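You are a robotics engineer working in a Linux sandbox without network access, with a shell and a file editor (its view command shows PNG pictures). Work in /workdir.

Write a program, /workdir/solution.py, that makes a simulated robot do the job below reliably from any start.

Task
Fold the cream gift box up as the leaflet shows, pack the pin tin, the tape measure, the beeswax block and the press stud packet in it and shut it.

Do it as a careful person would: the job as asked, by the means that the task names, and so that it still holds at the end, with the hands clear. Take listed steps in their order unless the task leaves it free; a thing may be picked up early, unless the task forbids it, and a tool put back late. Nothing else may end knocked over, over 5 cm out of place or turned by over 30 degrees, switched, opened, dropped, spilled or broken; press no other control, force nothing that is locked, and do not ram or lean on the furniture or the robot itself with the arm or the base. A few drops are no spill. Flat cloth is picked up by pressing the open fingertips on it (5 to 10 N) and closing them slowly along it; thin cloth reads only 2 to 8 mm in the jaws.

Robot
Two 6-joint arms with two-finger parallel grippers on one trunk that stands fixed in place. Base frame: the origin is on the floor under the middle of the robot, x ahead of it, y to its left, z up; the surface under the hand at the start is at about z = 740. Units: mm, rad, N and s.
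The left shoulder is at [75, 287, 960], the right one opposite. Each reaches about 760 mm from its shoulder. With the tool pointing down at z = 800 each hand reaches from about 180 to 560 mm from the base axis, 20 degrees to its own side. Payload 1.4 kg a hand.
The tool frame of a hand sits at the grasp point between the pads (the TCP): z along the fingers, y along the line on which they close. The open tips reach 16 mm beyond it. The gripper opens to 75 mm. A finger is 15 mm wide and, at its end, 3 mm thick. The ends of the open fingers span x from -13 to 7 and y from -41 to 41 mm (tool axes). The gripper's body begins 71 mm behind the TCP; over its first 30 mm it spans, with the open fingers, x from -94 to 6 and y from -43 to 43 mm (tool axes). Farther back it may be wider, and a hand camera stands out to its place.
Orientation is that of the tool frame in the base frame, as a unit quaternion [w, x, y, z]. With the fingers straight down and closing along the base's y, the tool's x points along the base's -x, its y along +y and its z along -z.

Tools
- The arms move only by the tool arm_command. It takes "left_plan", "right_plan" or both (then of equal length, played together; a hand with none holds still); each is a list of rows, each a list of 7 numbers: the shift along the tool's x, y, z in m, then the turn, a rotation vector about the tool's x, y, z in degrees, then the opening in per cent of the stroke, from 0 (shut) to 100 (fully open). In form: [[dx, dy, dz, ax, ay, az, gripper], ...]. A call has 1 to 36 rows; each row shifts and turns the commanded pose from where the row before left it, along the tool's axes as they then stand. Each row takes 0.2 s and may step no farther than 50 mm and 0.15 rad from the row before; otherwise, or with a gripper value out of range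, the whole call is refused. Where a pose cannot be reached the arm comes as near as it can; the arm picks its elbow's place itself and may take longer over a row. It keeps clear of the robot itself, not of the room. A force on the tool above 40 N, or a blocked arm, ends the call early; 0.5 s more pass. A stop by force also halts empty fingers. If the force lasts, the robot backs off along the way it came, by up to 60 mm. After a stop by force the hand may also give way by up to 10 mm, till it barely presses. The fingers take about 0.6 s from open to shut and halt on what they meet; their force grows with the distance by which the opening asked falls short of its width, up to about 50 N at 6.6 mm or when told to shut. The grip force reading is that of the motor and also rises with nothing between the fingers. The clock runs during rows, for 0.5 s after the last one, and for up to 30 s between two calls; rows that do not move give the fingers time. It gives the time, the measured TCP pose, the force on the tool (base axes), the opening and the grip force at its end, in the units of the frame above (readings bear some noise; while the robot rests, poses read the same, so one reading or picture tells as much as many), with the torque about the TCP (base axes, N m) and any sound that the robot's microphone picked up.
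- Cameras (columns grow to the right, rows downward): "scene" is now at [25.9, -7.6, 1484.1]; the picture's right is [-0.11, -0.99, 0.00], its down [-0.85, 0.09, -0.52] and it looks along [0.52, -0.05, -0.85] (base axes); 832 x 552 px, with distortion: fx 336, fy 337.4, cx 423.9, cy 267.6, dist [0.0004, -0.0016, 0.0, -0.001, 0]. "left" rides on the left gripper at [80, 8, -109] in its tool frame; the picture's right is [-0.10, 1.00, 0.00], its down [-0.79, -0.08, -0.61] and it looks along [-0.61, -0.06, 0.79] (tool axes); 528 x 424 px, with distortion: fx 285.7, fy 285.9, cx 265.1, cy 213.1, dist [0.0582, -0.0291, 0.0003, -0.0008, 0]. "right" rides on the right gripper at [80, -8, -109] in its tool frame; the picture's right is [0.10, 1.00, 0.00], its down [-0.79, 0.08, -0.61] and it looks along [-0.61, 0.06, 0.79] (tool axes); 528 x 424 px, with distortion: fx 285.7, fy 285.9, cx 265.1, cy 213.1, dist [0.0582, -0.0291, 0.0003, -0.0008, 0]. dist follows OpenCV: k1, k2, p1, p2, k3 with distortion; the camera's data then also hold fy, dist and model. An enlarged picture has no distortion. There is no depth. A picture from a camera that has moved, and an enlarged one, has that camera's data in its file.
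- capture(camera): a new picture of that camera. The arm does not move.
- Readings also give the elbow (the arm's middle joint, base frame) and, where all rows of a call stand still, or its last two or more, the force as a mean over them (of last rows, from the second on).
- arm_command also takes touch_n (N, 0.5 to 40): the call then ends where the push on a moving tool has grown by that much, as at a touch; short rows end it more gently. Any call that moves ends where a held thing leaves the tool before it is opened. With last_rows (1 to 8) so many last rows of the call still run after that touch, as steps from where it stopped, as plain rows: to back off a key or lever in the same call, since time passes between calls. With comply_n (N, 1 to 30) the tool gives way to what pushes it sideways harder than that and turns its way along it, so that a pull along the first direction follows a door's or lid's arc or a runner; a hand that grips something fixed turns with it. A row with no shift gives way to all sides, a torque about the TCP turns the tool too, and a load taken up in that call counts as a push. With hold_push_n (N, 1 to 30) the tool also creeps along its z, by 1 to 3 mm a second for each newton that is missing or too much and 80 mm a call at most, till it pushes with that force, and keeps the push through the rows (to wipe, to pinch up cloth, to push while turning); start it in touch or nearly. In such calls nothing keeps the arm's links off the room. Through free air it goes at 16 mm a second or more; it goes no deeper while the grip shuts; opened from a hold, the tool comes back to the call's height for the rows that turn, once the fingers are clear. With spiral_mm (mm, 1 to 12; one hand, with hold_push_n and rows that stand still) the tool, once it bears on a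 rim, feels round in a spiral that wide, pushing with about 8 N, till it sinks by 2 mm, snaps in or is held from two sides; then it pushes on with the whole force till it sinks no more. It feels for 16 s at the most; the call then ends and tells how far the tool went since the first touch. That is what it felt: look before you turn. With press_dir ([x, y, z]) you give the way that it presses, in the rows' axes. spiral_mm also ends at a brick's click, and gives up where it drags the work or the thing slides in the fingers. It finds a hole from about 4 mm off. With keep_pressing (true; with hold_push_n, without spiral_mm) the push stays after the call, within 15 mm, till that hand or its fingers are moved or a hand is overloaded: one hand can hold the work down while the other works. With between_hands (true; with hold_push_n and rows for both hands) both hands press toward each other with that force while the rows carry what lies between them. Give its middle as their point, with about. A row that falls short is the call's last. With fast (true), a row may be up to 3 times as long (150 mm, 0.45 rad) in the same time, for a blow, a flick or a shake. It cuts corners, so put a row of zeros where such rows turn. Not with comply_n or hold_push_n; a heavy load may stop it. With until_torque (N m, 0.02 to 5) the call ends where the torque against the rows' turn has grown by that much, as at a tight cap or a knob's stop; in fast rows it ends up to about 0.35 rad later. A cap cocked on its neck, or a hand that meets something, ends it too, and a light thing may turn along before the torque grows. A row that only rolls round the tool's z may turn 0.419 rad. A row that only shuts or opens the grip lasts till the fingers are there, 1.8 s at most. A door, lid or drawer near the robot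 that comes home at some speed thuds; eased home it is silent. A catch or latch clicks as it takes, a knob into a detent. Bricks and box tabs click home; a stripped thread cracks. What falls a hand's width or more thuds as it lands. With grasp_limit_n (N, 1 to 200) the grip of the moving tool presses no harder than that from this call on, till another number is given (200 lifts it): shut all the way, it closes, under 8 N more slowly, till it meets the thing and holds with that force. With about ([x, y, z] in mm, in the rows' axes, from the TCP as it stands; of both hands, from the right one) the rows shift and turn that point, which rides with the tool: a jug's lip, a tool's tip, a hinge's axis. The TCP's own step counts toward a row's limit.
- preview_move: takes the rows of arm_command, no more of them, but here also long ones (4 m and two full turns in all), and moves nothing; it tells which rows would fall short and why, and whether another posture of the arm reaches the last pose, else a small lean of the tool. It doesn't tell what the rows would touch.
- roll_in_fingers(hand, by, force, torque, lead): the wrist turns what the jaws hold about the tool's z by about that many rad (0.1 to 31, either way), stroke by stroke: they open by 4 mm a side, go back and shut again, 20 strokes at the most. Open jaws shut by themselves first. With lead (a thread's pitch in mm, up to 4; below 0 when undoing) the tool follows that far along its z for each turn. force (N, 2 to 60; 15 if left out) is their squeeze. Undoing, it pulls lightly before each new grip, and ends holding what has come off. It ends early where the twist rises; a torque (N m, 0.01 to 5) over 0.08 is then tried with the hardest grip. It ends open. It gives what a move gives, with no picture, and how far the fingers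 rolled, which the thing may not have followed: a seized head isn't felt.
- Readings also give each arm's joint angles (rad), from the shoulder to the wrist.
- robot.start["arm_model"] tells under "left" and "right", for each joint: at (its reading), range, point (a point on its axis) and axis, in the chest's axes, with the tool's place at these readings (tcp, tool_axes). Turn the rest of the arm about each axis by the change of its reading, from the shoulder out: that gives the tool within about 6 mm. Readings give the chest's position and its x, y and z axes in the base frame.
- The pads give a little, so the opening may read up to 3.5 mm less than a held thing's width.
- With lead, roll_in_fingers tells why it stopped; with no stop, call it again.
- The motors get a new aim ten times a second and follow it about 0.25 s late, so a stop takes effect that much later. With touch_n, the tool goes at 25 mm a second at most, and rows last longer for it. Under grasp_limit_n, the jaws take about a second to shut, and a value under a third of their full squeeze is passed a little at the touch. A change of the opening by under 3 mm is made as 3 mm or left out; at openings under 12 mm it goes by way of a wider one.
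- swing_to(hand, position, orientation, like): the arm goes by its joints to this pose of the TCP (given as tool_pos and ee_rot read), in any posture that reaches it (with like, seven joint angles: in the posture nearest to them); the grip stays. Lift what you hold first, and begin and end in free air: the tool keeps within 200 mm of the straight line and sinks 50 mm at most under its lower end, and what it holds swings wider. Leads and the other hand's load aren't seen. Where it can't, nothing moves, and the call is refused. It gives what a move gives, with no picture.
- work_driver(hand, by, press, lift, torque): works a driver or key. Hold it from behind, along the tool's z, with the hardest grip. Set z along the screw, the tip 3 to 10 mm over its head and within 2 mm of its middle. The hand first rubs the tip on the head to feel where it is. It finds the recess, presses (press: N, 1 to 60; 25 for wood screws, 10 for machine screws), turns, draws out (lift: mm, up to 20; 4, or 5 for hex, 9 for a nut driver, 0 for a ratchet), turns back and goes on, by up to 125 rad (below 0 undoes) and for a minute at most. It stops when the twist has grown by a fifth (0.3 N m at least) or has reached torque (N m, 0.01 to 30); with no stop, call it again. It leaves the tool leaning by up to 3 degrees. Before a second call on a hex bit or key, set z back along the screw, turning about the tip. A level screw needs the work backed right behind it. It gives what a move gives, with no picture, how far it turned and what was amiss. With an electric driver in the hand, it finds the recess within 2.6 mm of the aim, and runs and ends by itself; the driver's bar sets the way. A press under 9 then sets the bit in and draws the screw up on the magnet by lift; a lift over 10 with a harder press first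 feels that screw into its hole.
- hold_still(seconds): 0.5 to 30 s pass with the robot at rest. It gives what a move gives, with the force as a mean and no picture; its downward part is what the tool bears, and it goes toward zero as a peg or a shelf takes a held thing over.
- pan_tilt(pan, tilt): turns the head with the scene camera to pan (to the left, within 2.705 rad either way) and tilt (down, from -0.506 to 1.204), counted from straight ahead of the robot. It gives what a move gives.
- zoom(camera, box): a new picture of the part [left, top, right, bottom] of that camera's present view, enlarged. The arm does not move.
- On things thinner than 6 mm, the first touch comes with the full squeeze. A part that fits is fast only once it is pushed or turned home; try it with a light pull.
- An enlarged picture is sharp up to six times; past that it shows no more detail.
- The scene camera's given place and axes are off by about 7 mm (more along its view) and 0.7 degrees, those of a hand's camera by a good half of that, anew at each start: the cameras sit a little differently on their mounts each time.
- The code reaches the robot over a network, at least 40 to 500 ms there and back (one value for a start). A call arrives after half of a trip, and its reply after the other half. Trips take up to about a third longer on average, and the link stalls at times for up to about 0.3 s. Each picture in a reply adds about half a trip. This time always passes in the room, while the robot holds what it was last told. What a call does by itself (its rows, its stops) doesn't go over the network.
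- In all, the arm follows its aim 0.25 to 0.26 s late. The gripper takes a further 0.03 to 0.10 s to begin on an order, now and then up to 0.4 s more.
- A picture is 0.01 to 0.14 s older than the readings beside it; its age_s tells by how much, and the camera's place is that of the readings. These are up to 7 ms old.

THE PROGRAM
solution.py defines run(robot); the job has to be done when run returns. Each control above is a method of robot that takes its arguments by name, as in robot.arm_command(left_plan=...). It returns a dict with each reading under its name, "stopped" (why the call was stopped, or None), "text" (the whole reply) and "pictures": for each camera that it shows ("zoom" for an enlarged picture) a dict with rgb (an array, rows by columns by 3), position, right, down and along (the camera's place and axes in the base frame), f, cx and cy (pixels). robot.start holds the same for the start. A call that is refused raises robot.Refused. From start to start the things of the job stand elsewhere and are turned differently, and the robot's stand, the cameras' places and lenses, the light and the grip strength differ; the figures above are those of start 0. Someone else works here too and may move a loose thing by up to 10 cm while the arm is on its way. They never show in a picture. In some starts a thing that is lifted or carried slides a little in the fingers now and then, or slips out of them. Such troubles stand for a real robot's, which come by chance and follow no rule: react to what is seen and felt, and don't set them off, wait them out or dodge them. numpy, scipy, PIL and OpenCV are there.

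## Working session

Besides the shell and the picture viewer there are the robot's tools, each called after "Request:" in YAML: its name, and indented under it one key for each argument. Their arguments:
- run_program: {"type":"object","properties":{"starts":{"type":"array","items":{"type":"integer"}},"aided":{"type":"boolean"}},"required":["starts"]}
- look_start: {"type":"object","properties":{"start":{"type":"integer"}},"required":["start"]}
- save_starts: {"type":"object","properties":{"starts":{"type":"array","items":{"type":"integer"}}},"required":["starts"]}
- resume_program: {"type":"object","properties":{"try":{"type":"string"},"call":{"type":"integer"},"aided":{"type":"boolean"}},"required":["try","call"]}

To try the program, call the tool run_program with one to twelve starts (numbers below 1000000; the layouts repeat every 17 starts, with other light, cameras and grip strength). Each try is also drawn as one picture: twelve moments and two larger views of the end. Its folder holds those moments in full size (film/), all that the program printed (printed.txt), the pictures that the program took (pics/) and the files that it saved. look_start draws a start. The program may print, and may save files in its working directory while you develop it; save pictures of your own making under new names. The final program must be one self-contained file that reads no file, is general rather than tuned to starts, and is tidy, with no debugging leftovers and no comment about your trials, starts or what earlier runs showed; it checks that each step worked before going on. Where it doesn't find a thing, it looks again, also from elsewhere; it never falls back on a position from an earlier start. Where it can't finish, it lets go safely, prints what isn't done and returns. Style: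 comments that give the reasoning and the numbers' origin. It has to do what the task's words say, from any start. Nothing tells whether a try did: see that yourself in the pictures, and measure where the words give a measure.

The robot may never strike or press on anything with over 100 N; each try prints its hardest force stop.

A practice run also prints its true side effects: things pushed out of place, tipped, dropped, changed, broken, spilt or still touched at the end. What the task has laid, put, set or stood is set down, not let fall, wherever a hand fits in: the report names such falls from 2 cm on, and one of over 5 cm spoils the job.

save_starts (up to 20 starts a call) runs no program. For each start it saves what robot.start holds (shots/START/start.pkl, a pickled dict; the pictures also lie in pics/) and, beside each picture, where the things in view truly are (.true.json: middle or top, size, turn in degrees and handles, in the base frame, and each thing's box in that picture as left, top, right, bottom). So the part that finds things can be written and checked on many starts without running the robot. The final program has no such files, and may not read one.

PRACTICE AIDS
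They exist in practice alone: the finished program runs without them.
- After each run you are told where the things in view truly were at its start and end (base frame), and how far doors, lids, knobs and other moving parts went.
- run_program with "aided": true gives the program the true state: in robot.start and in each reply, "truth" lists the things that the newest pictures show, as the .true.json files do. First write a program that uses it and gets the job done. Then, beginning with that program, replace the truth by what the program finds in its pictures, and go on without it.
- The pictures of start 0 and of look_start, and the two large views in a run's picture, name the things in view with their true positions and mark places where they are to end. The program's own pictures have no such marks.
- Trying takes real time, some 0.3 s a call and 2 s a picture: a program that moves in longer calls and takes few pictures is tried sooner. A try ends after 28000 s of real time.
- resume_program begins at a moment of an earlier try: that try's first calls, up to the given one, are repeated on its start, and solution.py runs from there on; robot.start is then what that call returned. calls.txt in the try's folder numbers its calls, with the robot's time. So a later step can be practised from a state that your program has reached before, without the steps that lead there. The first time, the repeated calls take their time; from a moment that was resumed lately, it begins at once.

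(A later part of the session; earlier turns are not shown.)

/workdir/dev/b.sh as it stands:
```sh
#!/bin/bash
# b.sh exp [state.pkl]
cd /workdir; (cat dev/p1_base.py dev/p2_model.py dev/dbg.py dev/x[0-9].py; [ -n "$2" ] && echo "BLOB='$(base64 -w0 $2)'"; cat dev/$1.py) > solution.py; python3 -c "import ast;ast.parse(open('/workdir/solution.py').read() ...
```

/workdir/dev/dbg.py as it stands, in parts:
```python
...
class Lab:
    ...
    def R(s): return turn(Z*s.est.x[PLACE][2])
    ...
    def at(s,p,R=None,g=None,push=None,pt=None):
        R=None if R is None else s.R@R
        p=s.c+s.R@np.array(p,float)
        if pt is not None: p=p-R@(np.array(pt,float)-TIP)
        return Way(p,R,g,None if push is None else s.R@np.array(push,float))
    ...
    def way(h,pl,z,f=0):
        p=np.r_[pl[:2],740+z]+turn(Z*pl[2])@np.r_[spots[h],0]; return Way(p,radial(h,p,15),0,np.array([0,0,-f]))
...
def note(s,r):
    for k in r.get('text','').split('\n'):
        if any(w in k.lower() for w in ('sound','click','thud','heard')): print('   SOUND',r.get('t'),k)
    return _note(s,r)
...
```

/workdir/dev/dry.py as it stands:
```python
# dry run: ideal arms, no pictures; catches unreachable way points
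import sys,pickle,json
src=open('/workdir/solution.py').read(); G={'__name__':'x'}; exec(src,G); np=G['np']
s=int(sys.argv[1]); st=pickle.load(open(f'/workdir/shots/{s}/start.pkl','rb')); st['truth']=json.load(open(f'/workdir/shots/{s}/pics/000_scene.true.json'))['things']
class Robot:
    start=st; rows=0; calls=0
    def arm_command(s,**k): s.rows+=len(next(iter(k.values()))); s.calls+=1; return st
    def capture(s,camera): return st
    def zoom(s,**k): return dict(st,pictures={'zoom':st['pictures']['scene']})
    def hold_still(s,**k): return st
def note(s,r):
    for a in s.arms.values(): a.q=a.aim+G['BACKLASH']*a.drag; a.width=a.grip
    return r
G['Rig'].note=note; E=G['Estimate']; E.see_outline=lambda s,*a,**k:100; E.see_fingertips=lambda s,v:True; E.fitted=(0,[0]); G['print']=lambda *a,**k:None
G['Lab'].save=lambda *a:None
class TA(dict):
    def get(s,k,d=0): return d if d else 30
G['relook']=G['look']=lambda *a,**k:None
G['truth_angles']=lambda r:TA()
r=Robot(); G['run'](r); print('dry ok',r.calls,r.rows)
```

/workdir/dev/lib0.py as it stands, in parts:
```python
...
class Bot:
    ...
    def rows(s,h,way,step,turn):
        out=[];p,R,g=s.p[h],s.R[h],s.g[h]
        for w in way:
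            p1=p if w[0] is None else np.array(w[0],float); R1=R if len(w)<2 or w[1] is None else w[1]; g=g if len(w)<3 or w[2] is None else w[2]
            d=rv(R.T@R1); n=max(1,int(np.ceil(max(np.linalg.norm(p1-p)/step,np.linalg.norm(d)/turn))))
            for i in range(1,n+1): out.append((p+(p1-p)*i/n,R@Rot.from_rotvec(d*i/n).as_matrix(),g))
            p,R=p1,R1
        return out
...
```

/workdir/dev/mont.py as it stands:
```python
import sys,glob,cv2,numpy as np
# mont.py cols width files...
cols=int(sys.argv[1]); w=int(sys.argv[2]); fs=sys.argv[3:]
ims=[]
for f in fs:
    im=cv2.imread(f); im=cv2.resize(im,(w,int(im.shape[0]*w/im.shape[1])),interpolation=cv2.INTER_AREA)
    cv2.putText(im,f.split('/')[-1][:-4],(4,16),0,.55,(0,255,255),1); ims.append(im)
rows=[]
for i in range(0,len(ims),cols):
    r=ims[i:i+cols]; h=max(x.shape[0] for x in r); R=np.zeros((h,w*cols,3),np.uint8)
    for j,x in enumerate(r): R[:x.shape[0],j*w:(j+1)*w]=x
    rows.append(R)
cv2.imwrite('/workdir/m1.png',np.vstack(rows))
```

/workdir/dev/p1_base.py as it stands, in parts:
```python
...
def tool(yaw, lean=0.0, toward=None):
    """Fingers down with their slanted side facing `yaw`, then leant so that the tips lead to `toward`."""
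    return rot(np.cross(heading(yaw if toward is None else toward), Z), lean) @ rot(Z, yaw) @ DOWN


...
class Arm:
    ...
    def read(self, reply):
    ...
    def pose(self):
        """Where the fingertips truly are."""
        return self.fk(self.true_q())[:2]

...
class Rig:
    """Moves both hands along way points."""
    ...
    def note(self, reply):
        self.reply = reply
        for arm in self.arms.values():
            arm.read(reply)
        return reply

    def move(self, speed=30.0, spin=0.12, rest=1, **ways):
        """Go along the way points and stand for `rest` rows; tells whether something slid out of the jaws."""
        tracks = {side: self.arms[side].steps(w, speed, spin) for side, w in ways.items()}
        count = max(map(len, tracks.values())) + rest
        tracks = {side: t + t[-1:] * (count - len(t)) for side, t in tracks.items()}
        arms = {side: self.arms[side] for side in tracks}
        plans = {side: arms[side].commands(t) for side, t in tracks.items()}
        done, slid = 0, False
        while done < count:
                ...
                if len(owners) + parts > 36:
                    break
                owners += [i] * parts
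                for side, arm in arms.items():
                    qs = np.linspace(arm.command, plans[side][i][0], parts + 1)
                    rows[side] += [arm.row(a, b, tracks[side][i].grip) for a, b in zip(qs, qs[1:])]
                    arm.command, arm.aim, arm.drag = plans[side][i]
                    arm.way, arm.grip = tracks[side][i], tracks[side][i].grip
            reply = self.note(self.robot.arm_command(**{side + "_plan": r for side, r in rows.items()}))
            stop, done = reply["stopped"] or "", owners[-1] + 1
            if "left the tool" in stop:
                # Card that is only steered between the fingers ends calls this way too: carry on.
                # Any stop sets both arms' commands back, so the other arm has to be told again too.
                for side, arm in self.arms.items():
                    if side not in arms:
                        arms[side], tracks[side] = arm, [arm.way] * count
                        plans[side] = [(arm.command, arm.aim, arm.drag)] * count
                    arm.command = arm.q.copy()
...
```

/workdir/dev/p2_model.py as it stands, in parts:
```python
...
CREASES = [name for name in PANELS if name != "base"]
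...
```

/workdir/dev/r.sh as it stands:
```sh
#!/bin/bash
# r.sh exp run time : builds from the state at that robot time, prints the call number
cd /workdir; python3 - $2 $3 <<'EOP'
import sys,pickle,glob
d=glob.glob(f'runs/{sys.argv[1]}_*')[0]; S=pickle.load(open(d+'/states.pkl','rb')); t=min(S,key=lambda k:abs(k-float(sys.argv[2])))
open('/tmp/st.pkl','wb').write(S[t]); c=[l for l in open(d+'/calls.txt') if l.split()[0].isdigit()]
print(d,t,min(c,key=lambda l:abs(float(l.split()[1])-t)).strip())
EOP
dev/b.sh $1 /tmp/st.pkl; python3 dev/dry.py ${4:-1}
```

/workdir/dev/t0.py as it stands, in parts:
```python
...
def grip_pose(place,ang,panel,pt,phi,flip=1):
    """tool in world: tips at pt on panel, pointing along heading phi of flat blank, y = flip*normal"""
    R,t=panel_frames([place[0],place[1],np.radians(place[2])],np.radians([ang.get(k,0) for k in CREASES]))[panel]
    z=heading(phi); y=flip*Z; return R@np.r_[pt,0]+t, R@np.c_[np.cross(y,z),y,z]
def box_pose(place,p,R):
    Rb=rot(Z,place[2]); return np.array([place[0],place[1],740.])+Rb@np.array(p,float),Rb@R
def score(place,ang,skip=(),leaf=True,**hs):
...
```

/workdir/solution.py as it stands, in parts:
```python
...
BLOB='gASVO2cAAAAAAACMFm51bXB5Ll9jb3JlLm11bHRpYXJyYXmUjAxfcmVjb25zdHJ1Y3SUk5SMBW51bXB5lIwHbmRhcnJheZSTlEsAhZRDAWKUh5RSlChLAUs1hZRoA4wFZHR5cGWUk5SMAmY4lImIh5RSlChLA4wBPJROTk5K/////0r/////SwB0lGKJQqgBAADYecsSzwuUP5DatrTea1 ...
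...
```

Request:
resume_program:
  try: "045_start1"
  call: 347
  aided: true

```text
start 1: the program ran to its end; ended at 852 s after 23 calls; force stops 0; side effects: none; picture: runs/046_start1/film.png
truly, at the start (base frame, mm): cream gift box middle [390.0, -72.0, 741.0], turned -171.0 degrees; pin tin middle [363.0, 257.0, 749.0], turned -130.0 degrees; cream gift box inside top [390.0, -73.0, 742.0], turned -171.0 degrees; tape measure middle [277.0, 201.0, 750.0], turned 71.0 degrees; beeswax block middle [636.0, 234.0, 749.0], turned 78.0 degrees; press stud packet middle [453.0, 190.0, 749.0], turned 133.0 degrees; cream gift box right front ear middle [251.0, 14.0, 741.0], turned to -0.0 degrees (shut 90.0, open 0.0); cream gift box right side middle [268.0, -91.0, 741.0], turned to 0.0 degrees (shut 90.0, open 0.0); cream gift box front wall middle [373.0, 34.0, 741.0], turned to -0.0 degrees (shut 90.0, open 0.0); cream gift box inner wall middle [364.0, 93.0, 741.0], turned to -0.0 degrees (shut 90.0, open 0.0); cream gift box wall top middle [368.0, 64.0, 741.0], turned to -0.0 degrees (shut 90.0, open 0.0); cream gift box right back ear middle [285.0, -196.0, 741.0], turned to 0.0 degrees (shut 90.0, open 0.0); cream gift box back wall middle [407.0, -177.0, 741.0], turned to -0.0 degrees (shut 90.0, open 0.0); cream gift box left front ear middle [495.0, 53.0, 741.0], turned to -0.0 degrees (shut 90.0, open 0.0); cream gift box left side middle [512.0, -52.0, 741.0], turned to 0.0 degrees (shut 90.0, open 0.0); cream gift box right lid wing middle [311.0, -301.0, 741.0], turned to 0.0 degrees (shut 90.0, open 0.0)
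truly, at the end (base frame, mm): cream gift box middle [380.0, -116.0, 741.0], turned -171.0 degrees; pin tin middle [363.0, 257.0, 749.0], turned -130.0 degrees; cream gift box inside top [380.0, -117.0, 742.0], turned -171.0 degrees; tape measure middle [277.0, 201.0, 750.0], turned 71.0 degrees; beeswax block middle [636.0, 234.0, 749.0], turned 78.0 degrees; press stud packet middle [453.0, 190.0, 749.0], turned 133.0 degrees; cream gift box right lid wing middle [299.0, -345.0, 741.0], turned to 0.1 degrees (shut 90.0, open 0.0); cream gift box lid flap middle [426.0, -423.0, 741.0], turned to 0.0 degrees (shut 90.0, open 0.0); cream gift box lid middle [411.0, -324.0, 741.0], turned to 0.0 degrees (shut 90.0, open 0.0); cream gift box right back ear middle [326.0, -205.0, 768.0], turned to 84.6 degrees (shut 90.0, open 0.0); cream gift box back wall middle [396.0, -222.0, 741.0], turned to -0.0 degrees (shut 90.0, open 0.0); cream gift box left lid wing middle [525.0, -311.0, 741.0], turned to 0.1 degrees (shut 90.0, open 0.0); cream gift box left back ear middle [458.0, -184.0, 768.0], turned to 87.3 degrees (shut 90.0, open 0.0); cream gift box right side middle [285.0, -130.0, 769.0], turned to 90.5 degrees (shut 90.0, open 0.0)
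truly, parts that move: cream gift box right front ear turns from 90 (shut) to 0 (open) degrees: -0 at the start, -0 to 90.6 on the way, 89.6 at the end; cream gift box right side turns from 90 (shut) to 0 (open) degrees: 0 at the start, 0 to 90.5 on the way, 90.5 at the end; cream gift box front wall turns from 90 (shut) to 0 (open) degrees: -0 at the start, -0 to 90.4 on the way, 89.6 at the end; cream gift box inner wall turns from 90 (shut) to 0 (open) degrees: -0 at the start, -0 to 106.8 on the way, 105.1 at the end; cream gift box wall top turns from 90 (shut) to 0 (open) degrees: -0 at the start, -0 to 102.8 on the way, 73.5 at the end; cream gift box right back ear turns from 90 (shut) to 0 (open) degrees: 0 at the start, 0 to 84.6 on the way, 84.6 at the end; cream gift box back wall turns from 90 (shut) to 0 (open) degrees: -0 at the start, -0.3 to -0 on the way, -0 at the end; cream gift box left front ear turns from 90 (shut) to 0 (open) degrees: -0 at the start, -0 to 90 on the way, 89.6 at the end
823.0 over 89.7 73.2 105.3 e [-0.4 -0.5 -2.6] w0.0 gf 38.1 [ 7.9 -6.6 -0.6]
825.1 over 89.7 73.2 105.3 e [ 0.4 -1.8  3.4] w0.0 gf 38.3 [0.1 0.7 2.1]
826.7 press 5 89.7 74.3 104.3 e [ 0.4 -1.2 -1.2] w0.0 gf 37.8 [-0.5  0.7  6.7]
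828.2 press 10 89.7 74.3 104.3 e [ 0.4 -1.2 -2.1] w0.0 gf 38.9 [-3.5  4.1 11.6]
829.8 press 15 89.7 74.3 104.3 e [ 0.4 -0.7 -2.6] w0.0 gf 38.0 [ 2.9 -0.9 17.3]
831.4 press 20 89.7 74.3 104.3 e [ 0.1 -0.4 -3.5] w0.0 gf 38.8 [ 0.7  0.6 21.2]
834.1 off 89.6 73.5 105.1 e [-2.4  1.6 -1.8] w0.0 gf 38.4 [-0.6  1.2 -3.2]
   zoom [(380.0, -116.0, 741.0, 9.0, 0)]{'near back ear': 84, 'far back ear': 87, 'near': 90}
STATE None
```

```bash
cd /workdir; ls runs/046_start1/pics/*.png | tail -6; python3 dev/mont.py 2 800 $(ls runs/046_start1/pics/*.png | tail -5 | head -4)
```

```text
runs/046_start1/pics/410_scene.png
runs/046_start1/pics/414_right.png
runs/046_start1/pics/415_zoom.png
runs/046_start1/pics/430_right.png
runs/046_start1/pics/431_zoom.png
runs/046_start1/pics/433_zoom.png
```

View /workdir/m1.png

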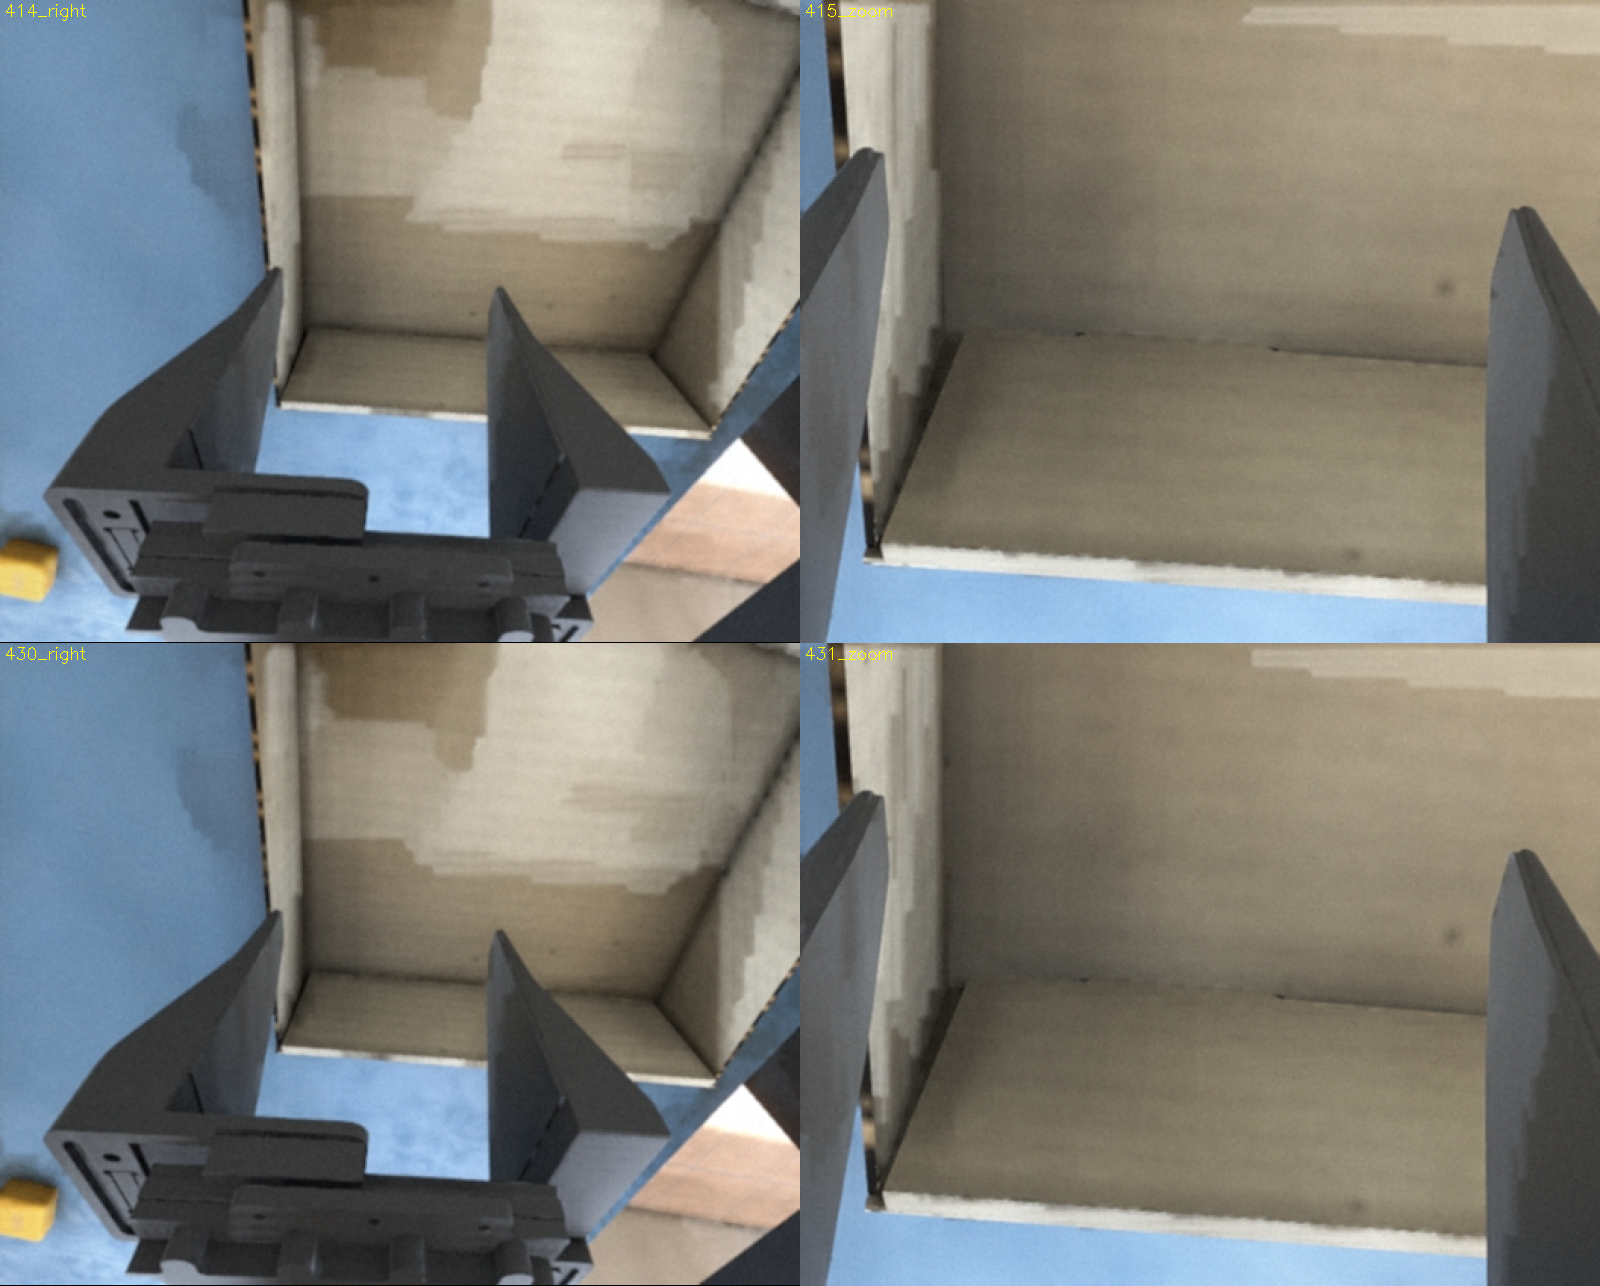

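```bash
cd /workdir; python3 - <<'EOF'
s=open('dev/dbg.py').read()
s=s.replace("if any(w in k.lower() for w in ('sound','click','thud','heard')): print('   SOUND',r.get('t'),k)","if k.strip() and not k.startswith(('t:','left_','right_','chest','head','truth','picture')): print('   TEXT',r.get('t'),k[:160])")
open('dev/dbg.py','w').write(s)
EOF
cat > dev/e21.py <<'EOF'
def work(robot):
    L=Lab(robot,BLOB); at=L.at; N=6
    h='left'; arm=L.A[h]; W=('front','rim','inner')
    def go(tag,*w,**k):
        L.go('',k.pop('settle',False),left=list(w),**k); print('%.1f'%L.rig.reply.get('t',0),tag,' '.join('%.1f'%TA(L,k) for k in W),'e',L.R.T@(arm.pose()[0]-arm.way.p),'w%.1f'%arm.width,'gf',L.rig.reply.get('left_grasp_force'),arm.force)
    def P(v,z,lean,g,finger,f=(0,0),u=0): return L.at([u,v,z],tool(0,lean,-90),g,[0,f[0],f[1]],pt=(0,finger*g/2,16))
    for g in (20,16,12,9,6,0):
        go('pinch %d'%g,P(80,5,0,g,1,(-1.5,-2)),speed=5,rest=2)
    print(list(L.rig.reply.keys()))
    go('open',P(88,10,0,24,1),speed=8,rest=3)
    go('up',P(88,45,0,24,1),speed=15)
    for f in (0,2,4,6,8): go('pull %d'%f,P(74,45,0,24,-1,(f,0)),speed=4,rest=2)
    go('rel',P(64,45,0,24,-1),speed=8,rest=2)
    go('out',P(88,90,0,24,1),speed=15)
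EOF
dev/r.sh e21 044 782.6
```

```text
runs/044_start1 782.6 340 782.6 s arm_command
dry ok 15 54
```

Request:
resume_program:
  try: "044_start1"
  call: 340
  aided: true

```text
start 1: the program ran to its end; ended at 817 s after 20 calls; force stops 0; side effects: kit box is still touched; picture: runs/047_start1/film.png
truly, at the start (base frame, mm): cream gift box middle [390.0, -72.0, 741.0], turned -171.0 degrees; pin tin middle [363.0, 257.0, 749.0], turned -130.0 degrees; cream gift box inside top [390.0, -73.0, 742.0], turned -171.0 degrees; tape measure middle [277.0, 201.0, 750.0], turned 71.0 degrees; beeswax block middle [636.0, 234.0, 749.0], turned 78.0 degrees; press stud packet middle [453.0, 190.0, 749.0], turned 133.0 degrees; cream gift box right front ear middle [251.0, 14.0, 741.0], turned to -0.0 degrees (shut 90.0, open 0.0); cream gift box right side middle [268.0, -91.0, 741.0], turned to 0.0 degrees (shut 90.0, open 0.0); cream gift box front wall middle [373.0, 34.0, 741.0], turned to -0.0 degrees (shut 90.0, open 0.0); cream gift box inner wall middle [364.0, 93.0, 741.0], turned to -0.0 degrees (shut 90.0, open 0.0); cream gift box wall top middle [368.0, 64.0, 741.0], turned to -0.0 degrees (shut 90.0, open 0.0); cream gift box right back ear middle [285.0, -196.0, 741.0], turned to 0.0 degrees (shut 90.0, open 0.0); cream gift box back wall middle [407.0, -177.0, 741.0], turned to -0.0 degrees (shut 90.0, open 0.0); cream gift box left front ear middle [495.0, 53.0, 741.0], turned to -0.0 degrees (shut 90.0, open 0.0); cream gift box left side middle [512.0, -52.0, 741.0], turned to 0.0 degrees (shut 90.0, open 0.0); cream gift box right lid wing middle [311.0, -301.0, 741.0], turned to 0.0 degrees (shut 90.0, open 0.0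)
truly, at the end (base frame, mm): cream gift box middle [380.0, -117.0, 741.0], turned -171.0 degrees; pin tin middle [363.0, 257.0, 749.0], turned -130.0 degrees; cream gift box inside top [380.0, -118.0, 742.0], turned -171.0 degrees; tape measure middle [277.0, 201.0, 750.0], turned 71.0 degrees; beeswax block middle [636.0, 234.0, 749.0], turned 78.0 degrees; press stud packet middle [453.0, 190.0, 749.0], turned 133.0 degrees; cream gift box wall top middle [369.0, -40.0, 797.0], turned to 73.1 degrees (shut 90.0, open 0.0); cream gift box right back ear middle [326.0, -206.0, 768.0], turned to 84.6 degrees (shut 90.0, open 0.0); cream gift box back wall middle [396.0, -223.0, 741.0], turned to 0.0 degrees (shut 90.0, open 0.0); cream gift box inner wall middle [369.0, -43.0, 770.0], turned to 105.4 degrees (shut 90.0, open 0.0); cream gift box front wall middle [368.0, -38.0, 769.0], turned to 89.7 degrees (shut 90.0, open 0.0); cream gift box left back ear middle [458.0, -184.0, 768.0], turned to 87.3 degrees (shut 90.0, open 0.0); cream gift box right side middle [285.0, -131.0, 769.0], turned to 90.4 degrees (shut 90.0, open 0.0); cream gift box left side middle [475.0, -102.0, 769.0], turned to 90.1 degrees (shut 90.0, open 0.0); cream gift box lid middle [412.0, -325.0, 741.0], turned to -0.0 degrees (shut 90.0, open 0.0); cream gift box right lid wing middle [300.0, -346.0, 741.0], turned to 0.1 degrees (shut 90.0, open 0.0)
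truly, parts that move: cream gift box right front ear turns from 90 (shut) to 0 (open) degrees: -0 at the start, -0 to 90.6 on the way, 89.6 at the end; cream gift box right side turns from 90 (shut) to 0 (open) degrees: 0 at the start, 0 to 90.5 on the way, 90.4 at the end; cream gift box front wall turns from 90 (shut) to 0 (open) degrees: -0 at the start, -0 to 90.4 on the way, 89.7 at the end; cream gift box inner wall turns from 90 (shut) to 0 (open) degrees: -0 at the start, -0 to 107.4 on the way, 105.4 at the end; cream gift box wall top turns from 90 (shut) to 0 (open) degrees: -0 at the start, -0 to 102.8 on the way, 73.1 at the end; cream gift box right back ear turns from 90 (shut) to 0 (open) degrees: 0 at the start, 0 to 84.6 on the way, 84.6 at the end; cream gift box back wall turns from 90 (shut) to 0 (open) degrees: -0 at the start, -0 to -0 on the way, 0 at the end; cream gift box left front ear turns from 90 (shut) to 0 (open) degrees: -0 at the start, -0 to 90 on the way, 89.6 at the end
-1.9 -4.1] w9.0 gf 3.9 [ 7.6 -5.4 -1.3]
   TEXT 797.5 left joints allow a turn about the tool's z of: [2.967, -1.047]
   TEXT 797.5 stopped in row 3 (left hand): the held thing left the tool; the commanded pose is now the measured one
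   LEFT
   TEXT 798.9 left joints allow a turn about the tool's z of: [2.967, -1.047]
   TEXT 798.9 right joints allow a turn about the tool's z of: [2.269, -2.094]
798.9 pinch 6 89.8 73.3 107.0 e [ 4.2 -2.  -3.8] w5.9 gf 20.5 [ 9.3 -6.4 -0.8]
   TEXT 800.5 left joints allow a turn about the tool's z of: [2.967, -1.047]
800.5 pinch 0 89.8 73.0 107.4 e [ 4.4 -4.6 -3.9] w5.9 gf 53.9 [ 9.7 -8.1 -0.4]
['stopped', 'text', 't', 'left_tool_pos', 'left_ee_rot', 'left_contact_force', 'left_mean force', 'left_moment', 'left_width', 'left_grasp_force', 'left_joint angles', 'left_elbow', 'right_tool_pos', 'right_ee_rot', 'right_contact_force', 'right_mean force', 'right_moment', 'right_width', 'right_grasp_force', 'right_joint angles', 'right_elbow', "left joints allow a turn about the tool's z of", 'chest position', 'chest axes', 'head pan, tilt', 'truth', 'pictures']
   TEXT 802.2 left joints allow a turn about the tool's z of: [2.967, -1.047]
802.2 open 89.7 73.1 105.5 e [2.7 4.5 0.8] w23.8 gf 0.1 [-1.3  2.9 -1.8]
   TEXT 804.0 left joints allow a turn about the tool's z of: [2.967, -1.047]
804.0 up 89.7 73.1 105.5 e [ 1.8  6.3 -2.1] w23.8 gf 0.1 [ 0.   0.8 -2.9]
   TEXT 806.0 left joints allow a turn about the tool's z of: [2.967, -1.047]
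806.0 pull 0 89.7 73.1 105.5 e [ 2.3 -0.5 -2.5] w23.8 gf 0.4 [ 8.6 -8.7 -1. ]
   TEXT 807.6 left joints allow a turn about the tool's z of: [2.967, -1.047]
807.6 pull 2 89.7 73.1 105.5 e [ 2.1  1.6 -2.3] w23.8 gf 1.2 [ 4.5 -7.3  1.4]
   TEXT 809.3 left joints allow a turn about the tool's z of: [2.967, -1.047]
809.3 pull 4 89.7 73.1 105.4 e [ 2.5  2.7 -2.3] w24.2 gf 3.0 [ 2.2 -6.4  1.5]
   TEXT 810.9 left joints allow a turn about the tool's z of: [2.967, -1.047]
810.9 pull 6 89.7 73.1 105.4 e [ 2.7  3.4 -2.8] w24.2 gf 2.8 [  3.7 -10.    1.4]
   TEXT 812.4 left joints allow a turn about the tool's z of: [2.967, -1.047]
812.4 pull 8 89.7 73.1 105.4 e [ 2.8  4.5 -2.8] w24.6 gf 4.1 [  2.8 -11.2   2. ]
   TEXT 814.6 left joints allow a turn about the tool's z of: [3.142, -1.047]
814.6 rel 89.7 73.1 105.4 e [ 3.  -2.3  6.4] w23.8 gf 0.1 [-7.4  7.2  0. ]
   TEXT 816.3 left joints allow a turn about the tool's z of: [3.142, -1.047]
816.3 out 89.7 73.1 105.4 e [ 0.4  1.7 -3.6] w23.8 gf 0.0 [-0.1  0.2 -3.8]
```

```bash
cd /workdir; grep -v "joints allow" runs/047_start1/printed.txt | head -22 | cut -c1-170; sed -i "s/'chest','head','truth','picture')/'chest','head','truth','picture','left joints','right joints','stopped in')/" dev/dbg.py
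```

```text
   TEXT 785.5 stopped in row 5 (left hand): the held thing left the tool; the commanded pose is now the measured one
   LEFT
786.9 pinch 20 89.2 93.4 72.2 e [ 2.1 -0.  -1.2] w19.9 gf 1.6 [ 0.7 -2.3 -0.5]
   TEXT 788.7 stopped in row 3 (left hand): the held thing left the tool; the commanded pose is now the measured one
   LEFT
790.1 pinch 16 89.2 82.7 87.0 e [ 2.4 -1.2 -0.9] w16.0 gf 0.7 [ 5.7 -4.8  0.2]
792.2 pinch 12 89.6 73.3 103.5 e [ 4.5 -1.6 -4.1] w12.1 gf 0.1 [ 7.  -5.9 -1.9]
   TEXT 794.5 stopped in row 3 (left hand): the held thing left the tool; the commanded pose is now the measured one
   LEFT
795.8 pinch 9 89.6 73.2 103.7 e [ 4.2 -1.9 -4.1] w9.0 gf 3.9 [ 7.6 -5.4 -1.3]
   TEXT 797.5 stopped in row 3 (left hand): the held thing left the tool; the commanded pose is now the measured one
   LEFT
798.9 pinch 6 89.8 73.3 107.0 e [ 4.2 -2.  -3.8] w5.9 gf 20.5 [ 9.3 -6.4 -0.8]
800.5 pinch 0 89.8 73.0 107.4 e [ 4.4 -4.6 -3.9] w5.9 gf 53.9 [ 9.7 -8.1 -0.4]
802.2 open 89.7 73.1 105.5 e [2.7 4.5 0.8] w23.8 gf 0.1 [-1.3  2.9 -1.8]
804.0 up 89.7 73.1 105.5 e [ 1.8  6.3 -2.1] w23.8 gf 0.1 [ 0.   0.8 -2.9]
806.0 pull 0 89.7 73.1 105.5 e [ 2.3 -0.5 -2.5] w23.8 gf 0.4 [ 8.6 -8.7 -1. ]
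807.6 pull 2 89.7 73.1 105.5 e [ 2.1  1.6 -2.3] w23.8 gf 1.2 [ 4.5 -7.3  1.4]
809.3 pull 4 89.7 73.1 105.4 e [ 2.5  2.7 -2.3] w24.2 gf 3.0 [ 2.2 -6.4  1.5]
810.9 pull 6 89.7 73.1 105.4 e [ 2.7  3.4 -2.8] w24.2 gf 2.8 [  3.7 -10.    1.4]
812.4 pull 8 89.7 73.1 105.4 e [ 2.8  4.5 -2.8] w24.6 gf 4.1 [  2.8 -11.2   2. ]
814.6 rel 89.7 73.1 105.4 e [ 3.  -2.3  6.4] w23.8 gf 0.1 [-7.4  7.2  0. ]
```

```bash
cd /workdir; python3 - <<'EOF'
import json,glob
for f in ['shots/1/pics/000_scene.true.json']:
    d=json.load(open(f))
    for t in d['things']:
        if 'box' in t['name']: print({k:v for k,v in t.items() if k!='box'})
EOF
ls runs/046_start1/pics/*.json | tail -4; ls start0/pics
```

```text
{'name': 'cream gift box', 'centre': [390.0, -72.0, 741.0], 'size': [192.0, 159.0, 2.0], 'yaw': -171.0, 'tilt': 0, 'foot_top_z': [740.0, 742.0]}
{'name': 'cream gift box inside', 'top': [390.0, -73.0, 742.0], 'size': [166.0, 126.0], 'yaw': -171.0}
{'name': 'cream gift box right front ear', 'centre': [251.0, 14.0, 741.0], 'handles': [[252.0, 37.0, 741.0]], 'moves': 'turns', 'axis': [0.99, 0.16, 0.0], 'pivot': [255.0, -15.0, 741.0], 'now': -0.0, 'shut_open': [90.0, 0.0]}
{'name': 'cream gift box right side', 'centre': [268.0, -91.0, 741.0], 'moves': 'turns', 'axis': [-0.16, 0.99, 0.0], 'pivot': [295.0, -87.0, 741.0], 'now': 0.0, 'shut_open': [90.0, 0.0]}
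{'name': 'cream gift box front wall', 'centre': [373.0, 34.0, 741.0], 'moves': 'turns', 'axis': [0.99, 0.16, 0.0], 'pivot': [377.0, 7.0, 741.0], 'now': -0.0, 'shut_open': [90.0, 0.0]}
{'name': 'cream gift box inner wall', 'centre': [364.0, 93.0, 741.0], 'handles': [[361.0, 112.0, 741.0]], 'moves': 'turns', 'axis': [0.99, 0.16, 0.0], 'pivot': [368.0, 66.0, 741.0], 'now': -0.0, 'shut_open': [90.0, 0.0]}
{'name': 'cream gift box wall top', 'centre': [368.0, 64.0, 741.0], 'moves': 'turns', 'axis': [0.99, 0.16, 0.0], 'pivot': [369.0, 61.0, 741.0], 'now': -0.0, 'shut_open': [90.0, 0.0]}
{'name': 'cream gift box right back ear', 'centre': [285.0, -196.0, 741.0], 'handles': [[293.0, -218.0, 741.0]], 'moves': 'turns', 'axis': [-0.99, -0.16, 0.0], 'pivot': [280.0, -167.0, 741.0], 'now': 0.0, 'shut_open': [90.0, 0.0]}
{'name': 'cream gift box back wall', 'centre': [407.0, -177.0, 741.0], 'moves': 'turns', 'axis': [-0.99, -0.16, 0.0], 'pivot': [403.0, -150.0, 741.0], 'now': -0.0, 'shut_open': [90.0, 0.0]}
{'name': 'cream gift box left front ear', 'centre': [495.0, 53.0, 741.0], 'handles': [[480.0, 74.0, 741.0]], 'moves': 'turns', 'axis': [0.99, 0.16, 0.0], 'pivot': [500.0, 24.0, 741.0], 'now': -0.0, 'shut_open': [90.0, 0.0]}
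{'name': 'cream gift box left side', 'centre': [512.0, -52.0, 741.0], 'moves': 'turns', 'axis': [0.16, -0.99, 0.0], 'pivot': [485.0, -56.0, 741.0], 'now': 0.0, 'shut_open': [90.0, 0.0]}
{'name': 'cream gift box right lid wing', 'centre': [311.0, -301.0, 741.0], 'handles': [[295.0, -318.0, 741.0]], 'moves': 'turns', 'axis': [-0.16, 0.99, 0.0], 'pivot': [332.0, -295.0, 741.0], 'now': 0.0, 'shut_open': [90.0, 0.0]}
runs/046_start1/pics/415_zoom.json
runs/046_start1/pics/430_right.json
runs/046_start1/pics/431_zoom.json
runs/046_start1/pics/433_zoom.json
000_left.json
000_left.png
000_right.json
000_right.png
000_scene.json
000_scene.png
```

```bash
cd /workdir; ls runs/002_start5/pics/*.png runs/003_start5/pics/*.png | head -40
```

```text
runs/002_start5/pics/000_left.png
runs/002_start5/pics/000_right.png
runs/002_start5/pics/000_scene.png
runs/002_start5/pics/002_scene.png
runs/002_start5/pics/003_zoom.png
runs/002_start5/pics/004_zoom.png
runs/002_start5/pics/005_zoom.png
runs/002_start5/pics/006_zoom.png
runs/002_start5/pics/007_zoom.png
runs/002_start5/pics/008_zoom.png
runs/003_start5/pics/000_left.png
runs/003_start5/pics/000_right.png
runs/003_start5/pics/000_scene.png
runs/003_start5/pics/023_scene.png
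runs/003_start5/pics/027_zoom.png
runs/003_start5/pics/028_right.png
runs/003_start5/pics/031_zoom.png
runs/003_start5/pics/032_right.png
runs/003_start5/pics/035_zoom.png
runs/003_start5/pics/037_right.png
runs/003_start5/pics/039_zoom.png
runs/003_start5/pics/040_right.png
```

```bash
cd /workdir; python3 dev/mont.py 3 500 runs/002_start5/pics/00[3-8]_zoom.png
```

```text
(no output)
```

View /workdir/m1.png

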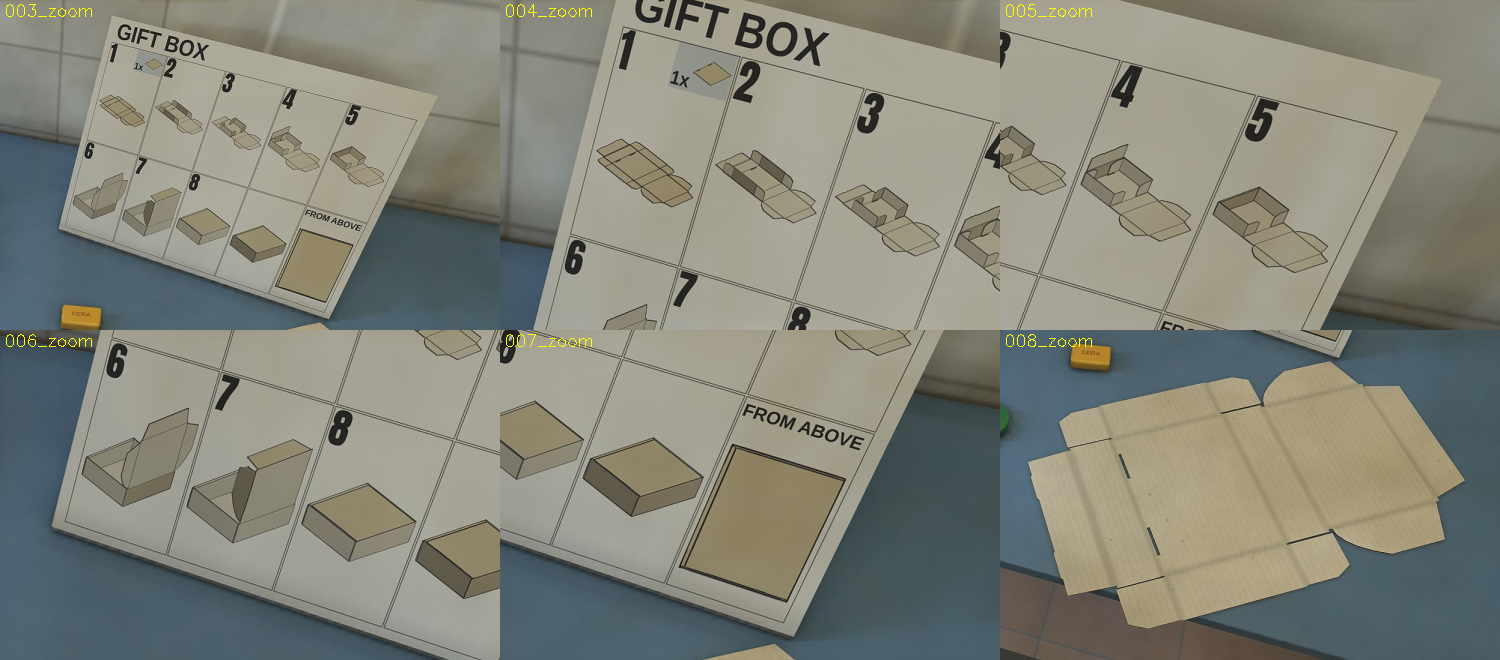

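```bash
cd /workdir; python3 - <<'EOF'
import cv2,numpy as np
a=cv2.imread('runs/046_start1/pics/431_zoom.png'); print(a.shape); h,w=a.shape[:2]
c=a[int(h*.46):int(h*.63),int(w*.15):int(w*.85)].astype(float); c=np.clip((c-50)*2.6,0,255).astype(np.uint8)
cv2.imwrite('m1.png',cv2.resize(c,None,fx=1500/c.shape[1],fy=1500/c.shape[1],interpolation=cv2.INTER_CUBIC))
EOF
```

```text
(425, 528, 3)
```

View /workdir/m1.png

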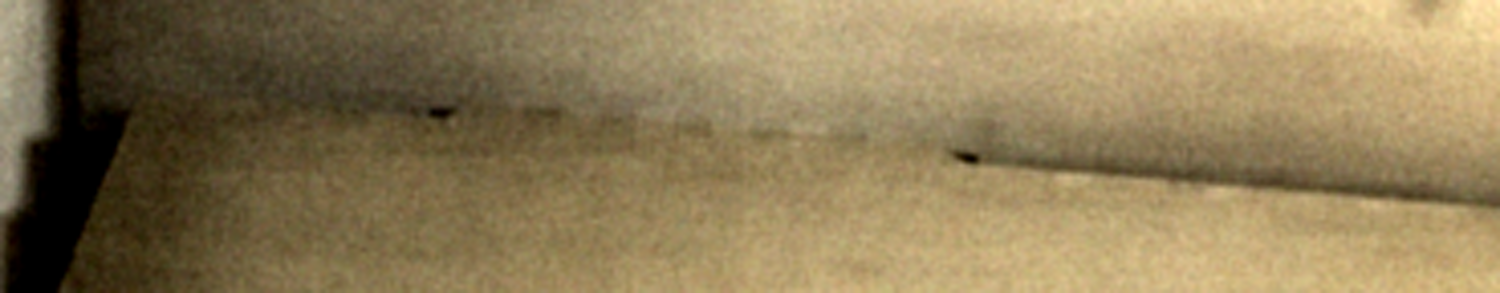

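```bash
cd /workdir; python3 - <<'EOF'
s=open('dev/p1_base.py').read()
s=s.replace("def move(self, speed=30.0, spin=0.12, rest=1, **ways):","def move(self, speed=30.0, spin=0.12, rest=1, squeeze=None, **ways):")
s=s.replace("""            reply = self.note(self.robot.arm_command(**{side + "_plan": r for side, r in rows.items()}))
""","""            limit, squeeze = {"grasp_limit_n": squeeze} if squeeze else {}, None
            reply = self.note(self.robot.arm_command(**{side + "_plan": r for side, r in rows.items()}, **limit))
""")
open('dev/p1_base.py','w').write(s)
s=open('dev/e21.py').read()
a=s.index("    for g in (20")
s=s[:a]+'''    go('up',P(88,14,0,16,1),speed=8,rest=2)
    go('up',P(85,14,0,14,1),speed=8,rest=2)
    go('shut',P(77,14,0,0,0),speed=8,rest=8,squeeze=7)
    go('wait',P(77,14,0,0,0),speed=8,rest=8)
    for f in (5,10,15): go('down %d'%f,P(77,12,0,0,0,(0,-f)),speed=4,rest=3)
    go('open',P(88,10,0,24,1),speed=8,rest=3,squeeze=200)
    go('out',P(88,90,0,24,1),speed=15)
'''
open('dev/e22.py','w').write(s)
EOF
dev/r.sh e22 047 802.2
```

```text
runs/047_start1 802.2 352 802.2 s arm_command
dry ok 9 49
```

Request:
resume_program:
  try: "047_start1"
  call: 352
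  aided: true

```text
start 1: the program ran to its end; ended at 822 s after 10 calls; force stops 0; side effects: kit box is still touched; picture: runs/048_start1/film.png
truly, at the start (base frame, mm): cream gift box middle [390.0, -72.0, 741.0], turned -171.0 degrees; pin tin middle [363.0, 257.0, 749.0], turned -130.0 degrees; cream gift box inside top [390.0, -73.0, 742.0], turned -171.0 degrees; tape measure middle [277.0, 201.0, 750.0], turned 71.0 degrees; beeswax block middle [636.0, 234.0, 749.0], turned 78.0 degrees; press stud packet middle [453.0, 190.0, 749.0], turned 133.0 degrees; cream gift box right front ear middle [251.0, 14.0, 741.0], turned to -0.0 degrees (shut 90.0, open 0.0); cream gift box right side middle [268.0, -91.0, 741.0], turned to 0.0 degrees (shut 90.0, open 0.0); cream gift box front wall middle [373.0, 34.0, 741.0], turned to -0.0 degrees (shut 90.0, open 0.0); cream gift box inner wall middle [364.0, 93.0, 741.0], turned to -0.0 degrees (shut 90.0, open 0.0); cream gift box wall top middle [368.0, 64.0, 741.0], turned to -0.0 degrees (shut 90.0, open 0.0); cream gift box right back ear middle [285.0, -196.0, 741.0], turned to 0.0 degrees (shut 90.0, open 0.0); cream gift box back wall middle [407.0, -177.0, 741.0], turned to -0.0 degrees (shut 90.0, open 0.0); cream gift box left front ear middle [495.0, 53.0, 741.0], turned to -0.0 degrees (shut 90.0, open 0.0); cream gift box left side middle [512.0, -52.0, 741.0], turned to 0.0 degrees (shut 90.0, open 0.0); cream gift box right lid wing middle [311.0, -301.0, 741.0], turned to 0.0 degrees (shut 90.0, open 0.0)
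truly, at the end (base frame, mm): cream gift box middle [380.0, -116.0, 741.0], turned -171.0 degrees; pin tin middle [363.0, 257.0, 749.0], turned -130.0 degrees; cream gift box inside top [380.0, -118.0, 742.0], turned -171.0 degrees; tape measure middle [277.0, 201.0, 750.0], turned 71.0 degrees; beeswax block middle [636.0, 234.0, 749.0], turned 78.0 degrees; press stud packet middle [453.0, 190.0, 749.0], turned 133.0 degrees; cream gift box wall top middle [368.0, -40.0, 796.0], turned to 87.9 degrees (shut 90.0, open 0.0); cream gift box right back ear middle [326.0, -206.0, 768.0], turned to 84.6 degrees (shut 90.0, open 0.0); cream gift box back wall middle [396.0, -222.0, 741.0], turned to 0.0 degrees (shut 90.0, open 0.0); cream gift box inner wall middle [369.0, -43.0, 769.0], turned to 91.3 degrees (shut 90.0, open 0.0); cream gift box front wall middle [368.0, -38.0, 769.0], turned to 89.5 degrees (shut 90.0, open 0.0); cream gift box left back ear middle [458.0, -184.0, 768.0], turned to 87.3 degrees (shut 90.0, open 0.0); cream gift box right side middle [285.0, -131.0, 769.0], turned to 90.4 degrees (shut 90.0, open 0.0); cream gift box left side middle [475.0, -102.0, 769.0], turned to 90.1 degrees (shut 90.0, open 0.0); cream gift box lid middle [412.0, -325.0, 741.0], turned to -0.0 degrees (shut 90.0, open 0.0); cream gift box right lid wing middle [300.0, -346.0, 741.0], turned to 0.0 degrees (shut 90.0, open 0.0)
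truly, parts that move: cream gift box right front ear turns from 90 (shut) to 0 (open) degrees: -0 at the start, -0 to 90.6 on the way, 89.6 at the end; cream gift box right side turns from 90 (shut) to 0 (open) degrees: 0 at the start, 0 to 90.5 on the way, 90.4 at the end; cream gift box front wall turns from 90 (shut) to 0 (open) degrees: -0 at the start, -0 to 90.4 on the way, 89.5 at the end; cream gift box inner wall turns from 90 (shut) to 0 (open) degrees: -0 at the start, -0 to 107.4 on the way, 91.3 at the end; cream gift box wall top turns from 90 (shut) to 0 (open) degrees: -0 at the start, -0 to 102.8 on the way, 87.9 at the end; cream gift box right back ear turns from 90 (shut) to 0 (open) degrees: 0 at the start, 0 to 84.6 on the way, 84.6 at the end; cream gift box back wall turns from 90 (shut) to 0 (open) degrees: -0 at the start, -0 to -0 on the way, 0 at the end; cream gift box left front ear turns from 90 (shut) to 0 (open) degrees: -0 at the start, -0 to 90 on the way, 89.6 at the end
804.4 up 89.7 73.1 105.5 e [ 4.4  0.4 -3. ] w15.6 gf 0.9 [ 8.9 -8.6 -2.5]
805.9 up 89.7 73.1 105.5 e [1.  2.3 0.9] w15.6 gf 0.0 [-5.6  4.5  0.2]
808.7 shut 89.8 74.2 106.1 e [0.5 0.8 2.3] w6.2 gf 9.3 [-6.7  6.8  0. ]
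811.5 wait 89.8 74.3 106.0 e [0.5 0.8 2.3] w6.2 gf 8.4 [-6.6  7.3 -0.2]
813.3 down 5 89.7 75.1 105.2 e [0.9 0.8 3.9] w6.2 gf 8.9 [0.4 0.  7.6]
815.0 down 10 89.6 85.4 95.1 e [1.2 1.5 2.5] w6.2 gf 8.8 [-1.1  0.9 12.5]
   TEXT 816.8 heard: click, click
816.8 down 15 89.6 88.5 92.0 e [ 1.5  2.  -4.9] w6.6 gf 10.6 [ 0.8  0.6 13.8]
818.9 open 89.5 87.9 91.3 e [ 0.6  2.4 -3.6] w24.6 gf 0.2 [ 0.5  0.8 -4. ]
821.3 out 89.5 87.9 91.3 e [-0.9  3.3 -3.6] w24.6 gf 0.1 [-0.1  1.3 -3.5]
```

```bash
cd /workdir
cat > /tmp/a.py <<'EOF'
exec(open('/workdir/dev/t0.py').read())
for place in ((381,-117,8),(350,-110,0),(365,-80,-10)):
  print(place)
  hold=box_pose(place,(0,-30,3),tool(-20,33,-65))
  for A_ in ((50,3),(50,20)):
   for wing,s in (('near wing',-1),('far wing',1)):
    for g in ((15,25) if s<0 else (0,-15,15)):
      o=f'  {A_} {wing} g{g}: '
      for w in (0,30,60,80,95,105,115,125):
        ang={'back':A_[0],'lid':A_[1],wing:w,'near':90,'far':90,'front':90,'rim':90,'inner':90,**{k:90 for k in CREASES if 'ear' in k.split()}}
        p,R=grip_pose(place,ang,wing,(s*124,-250),90+s*g,1)
        o+=score(place,ang,skip=('left',),left=(*hold,0),right=(p,R,2))
      print(o)
EOF
python3 /tmp/a.py
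```

```text
(381, -117, 8)
  (50, 3) near wing g15:    9b   9b   9b   9b   9b   9b   8b   6b
  (50, 3) near wing g25:    9b   9b   9b   9b   9b   9b   9b   9b
  (50, 3) far wing g0:     X    X   j4   j4   9b   j6   j6   j6
  (50, 3) far wing g-15:    3b   9b   9b   j4   j4   j4   j4   j4
  (50, 3) far wing g15:     X    X    X   j4   9b   9b   j6   j6
  (50, 20) near wing g15:    9b   9b   9b   9b   9b   9b   8b   6b
  (50, 20) near wing g25:    9b   9b   9b   9b   9b   9b   9b   j6
  (50, 20) far wing g0:     X    X   9b   9b   9b   9b   j6   j6
  (50, 20) far wing g-15:    3b   9b   9b   6b   0b   j6   j4   j4
  (50, 20) far wing g15:     X    X    X   9b   9b   9b   9b   j6
(350, -110, 0)
  (50, 3) near wing g15:    9b   9b   9b   9b   9b   9b   8b   6b
  (50, 3) near wing g25:    9b   9b   9b   9b   9b   9b   9b   9b
  (50, 3) far wing g0:    9b   9b   9b   9b   9b   9b   j6   j6
  (50, 3) far wing g-15:    3b   9b   9b   6b   j6   j6   j6   j4
  (50, 3) far wing g15:     X   j4   9b   9b   9b   9b   9b   j6
  (50, 20) near wing g15:    9b   9b   9b   9b   9b   9b   8b   j6
  (50, 20) near wing g25:    9b   9b   9b   9b   9b   9b   j6   j6
  (50, 20) far wing g0:    9b   9b   9b   9b   9b   9b   7b   j6
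  (50, 20) far wing g-15:    3b   9b   9b   6b   0b   0b   j6   j6
  (50, 20) far wing g15:     X    X   9b   9b   9b   9b   9b   9b
(365, -80, -10)
  (50, 3) near wing g15:    9b   9b   9b   9b   9b   9b   8b   j6
  (50, 3) near wing g25:    9b   9b   9b   9b   9b   9b   j6   j6
  (50, 3) far wing g0:    9b   9b   9b   9b   9b   9b   7b   j6
  (50, 3) far wing g-15:    3b   9b   9b   6b   0b   0b   j6   j6
  (50, 3) far wing g15:    j4   j4   9b   9b   9b   9b   9b   9b
  (50, 20) near wing g15:    9b   9b   9b   9b   j6   j6   j6   j6
  (50, 20) near wing g25:    9b   9b   9b   j6   j6   j6   j6   j6
  (50, 20) far wing g0:    9b   9b   9b   9b   9b   9b   7b   2b
  (50, 20) far wing g-15:    3b   9b   9b   6b   0b   0b   0b   j6
  (50, 20) far wing g15:    j4   j4   9b   9b   9b   9b   9b   9b
```

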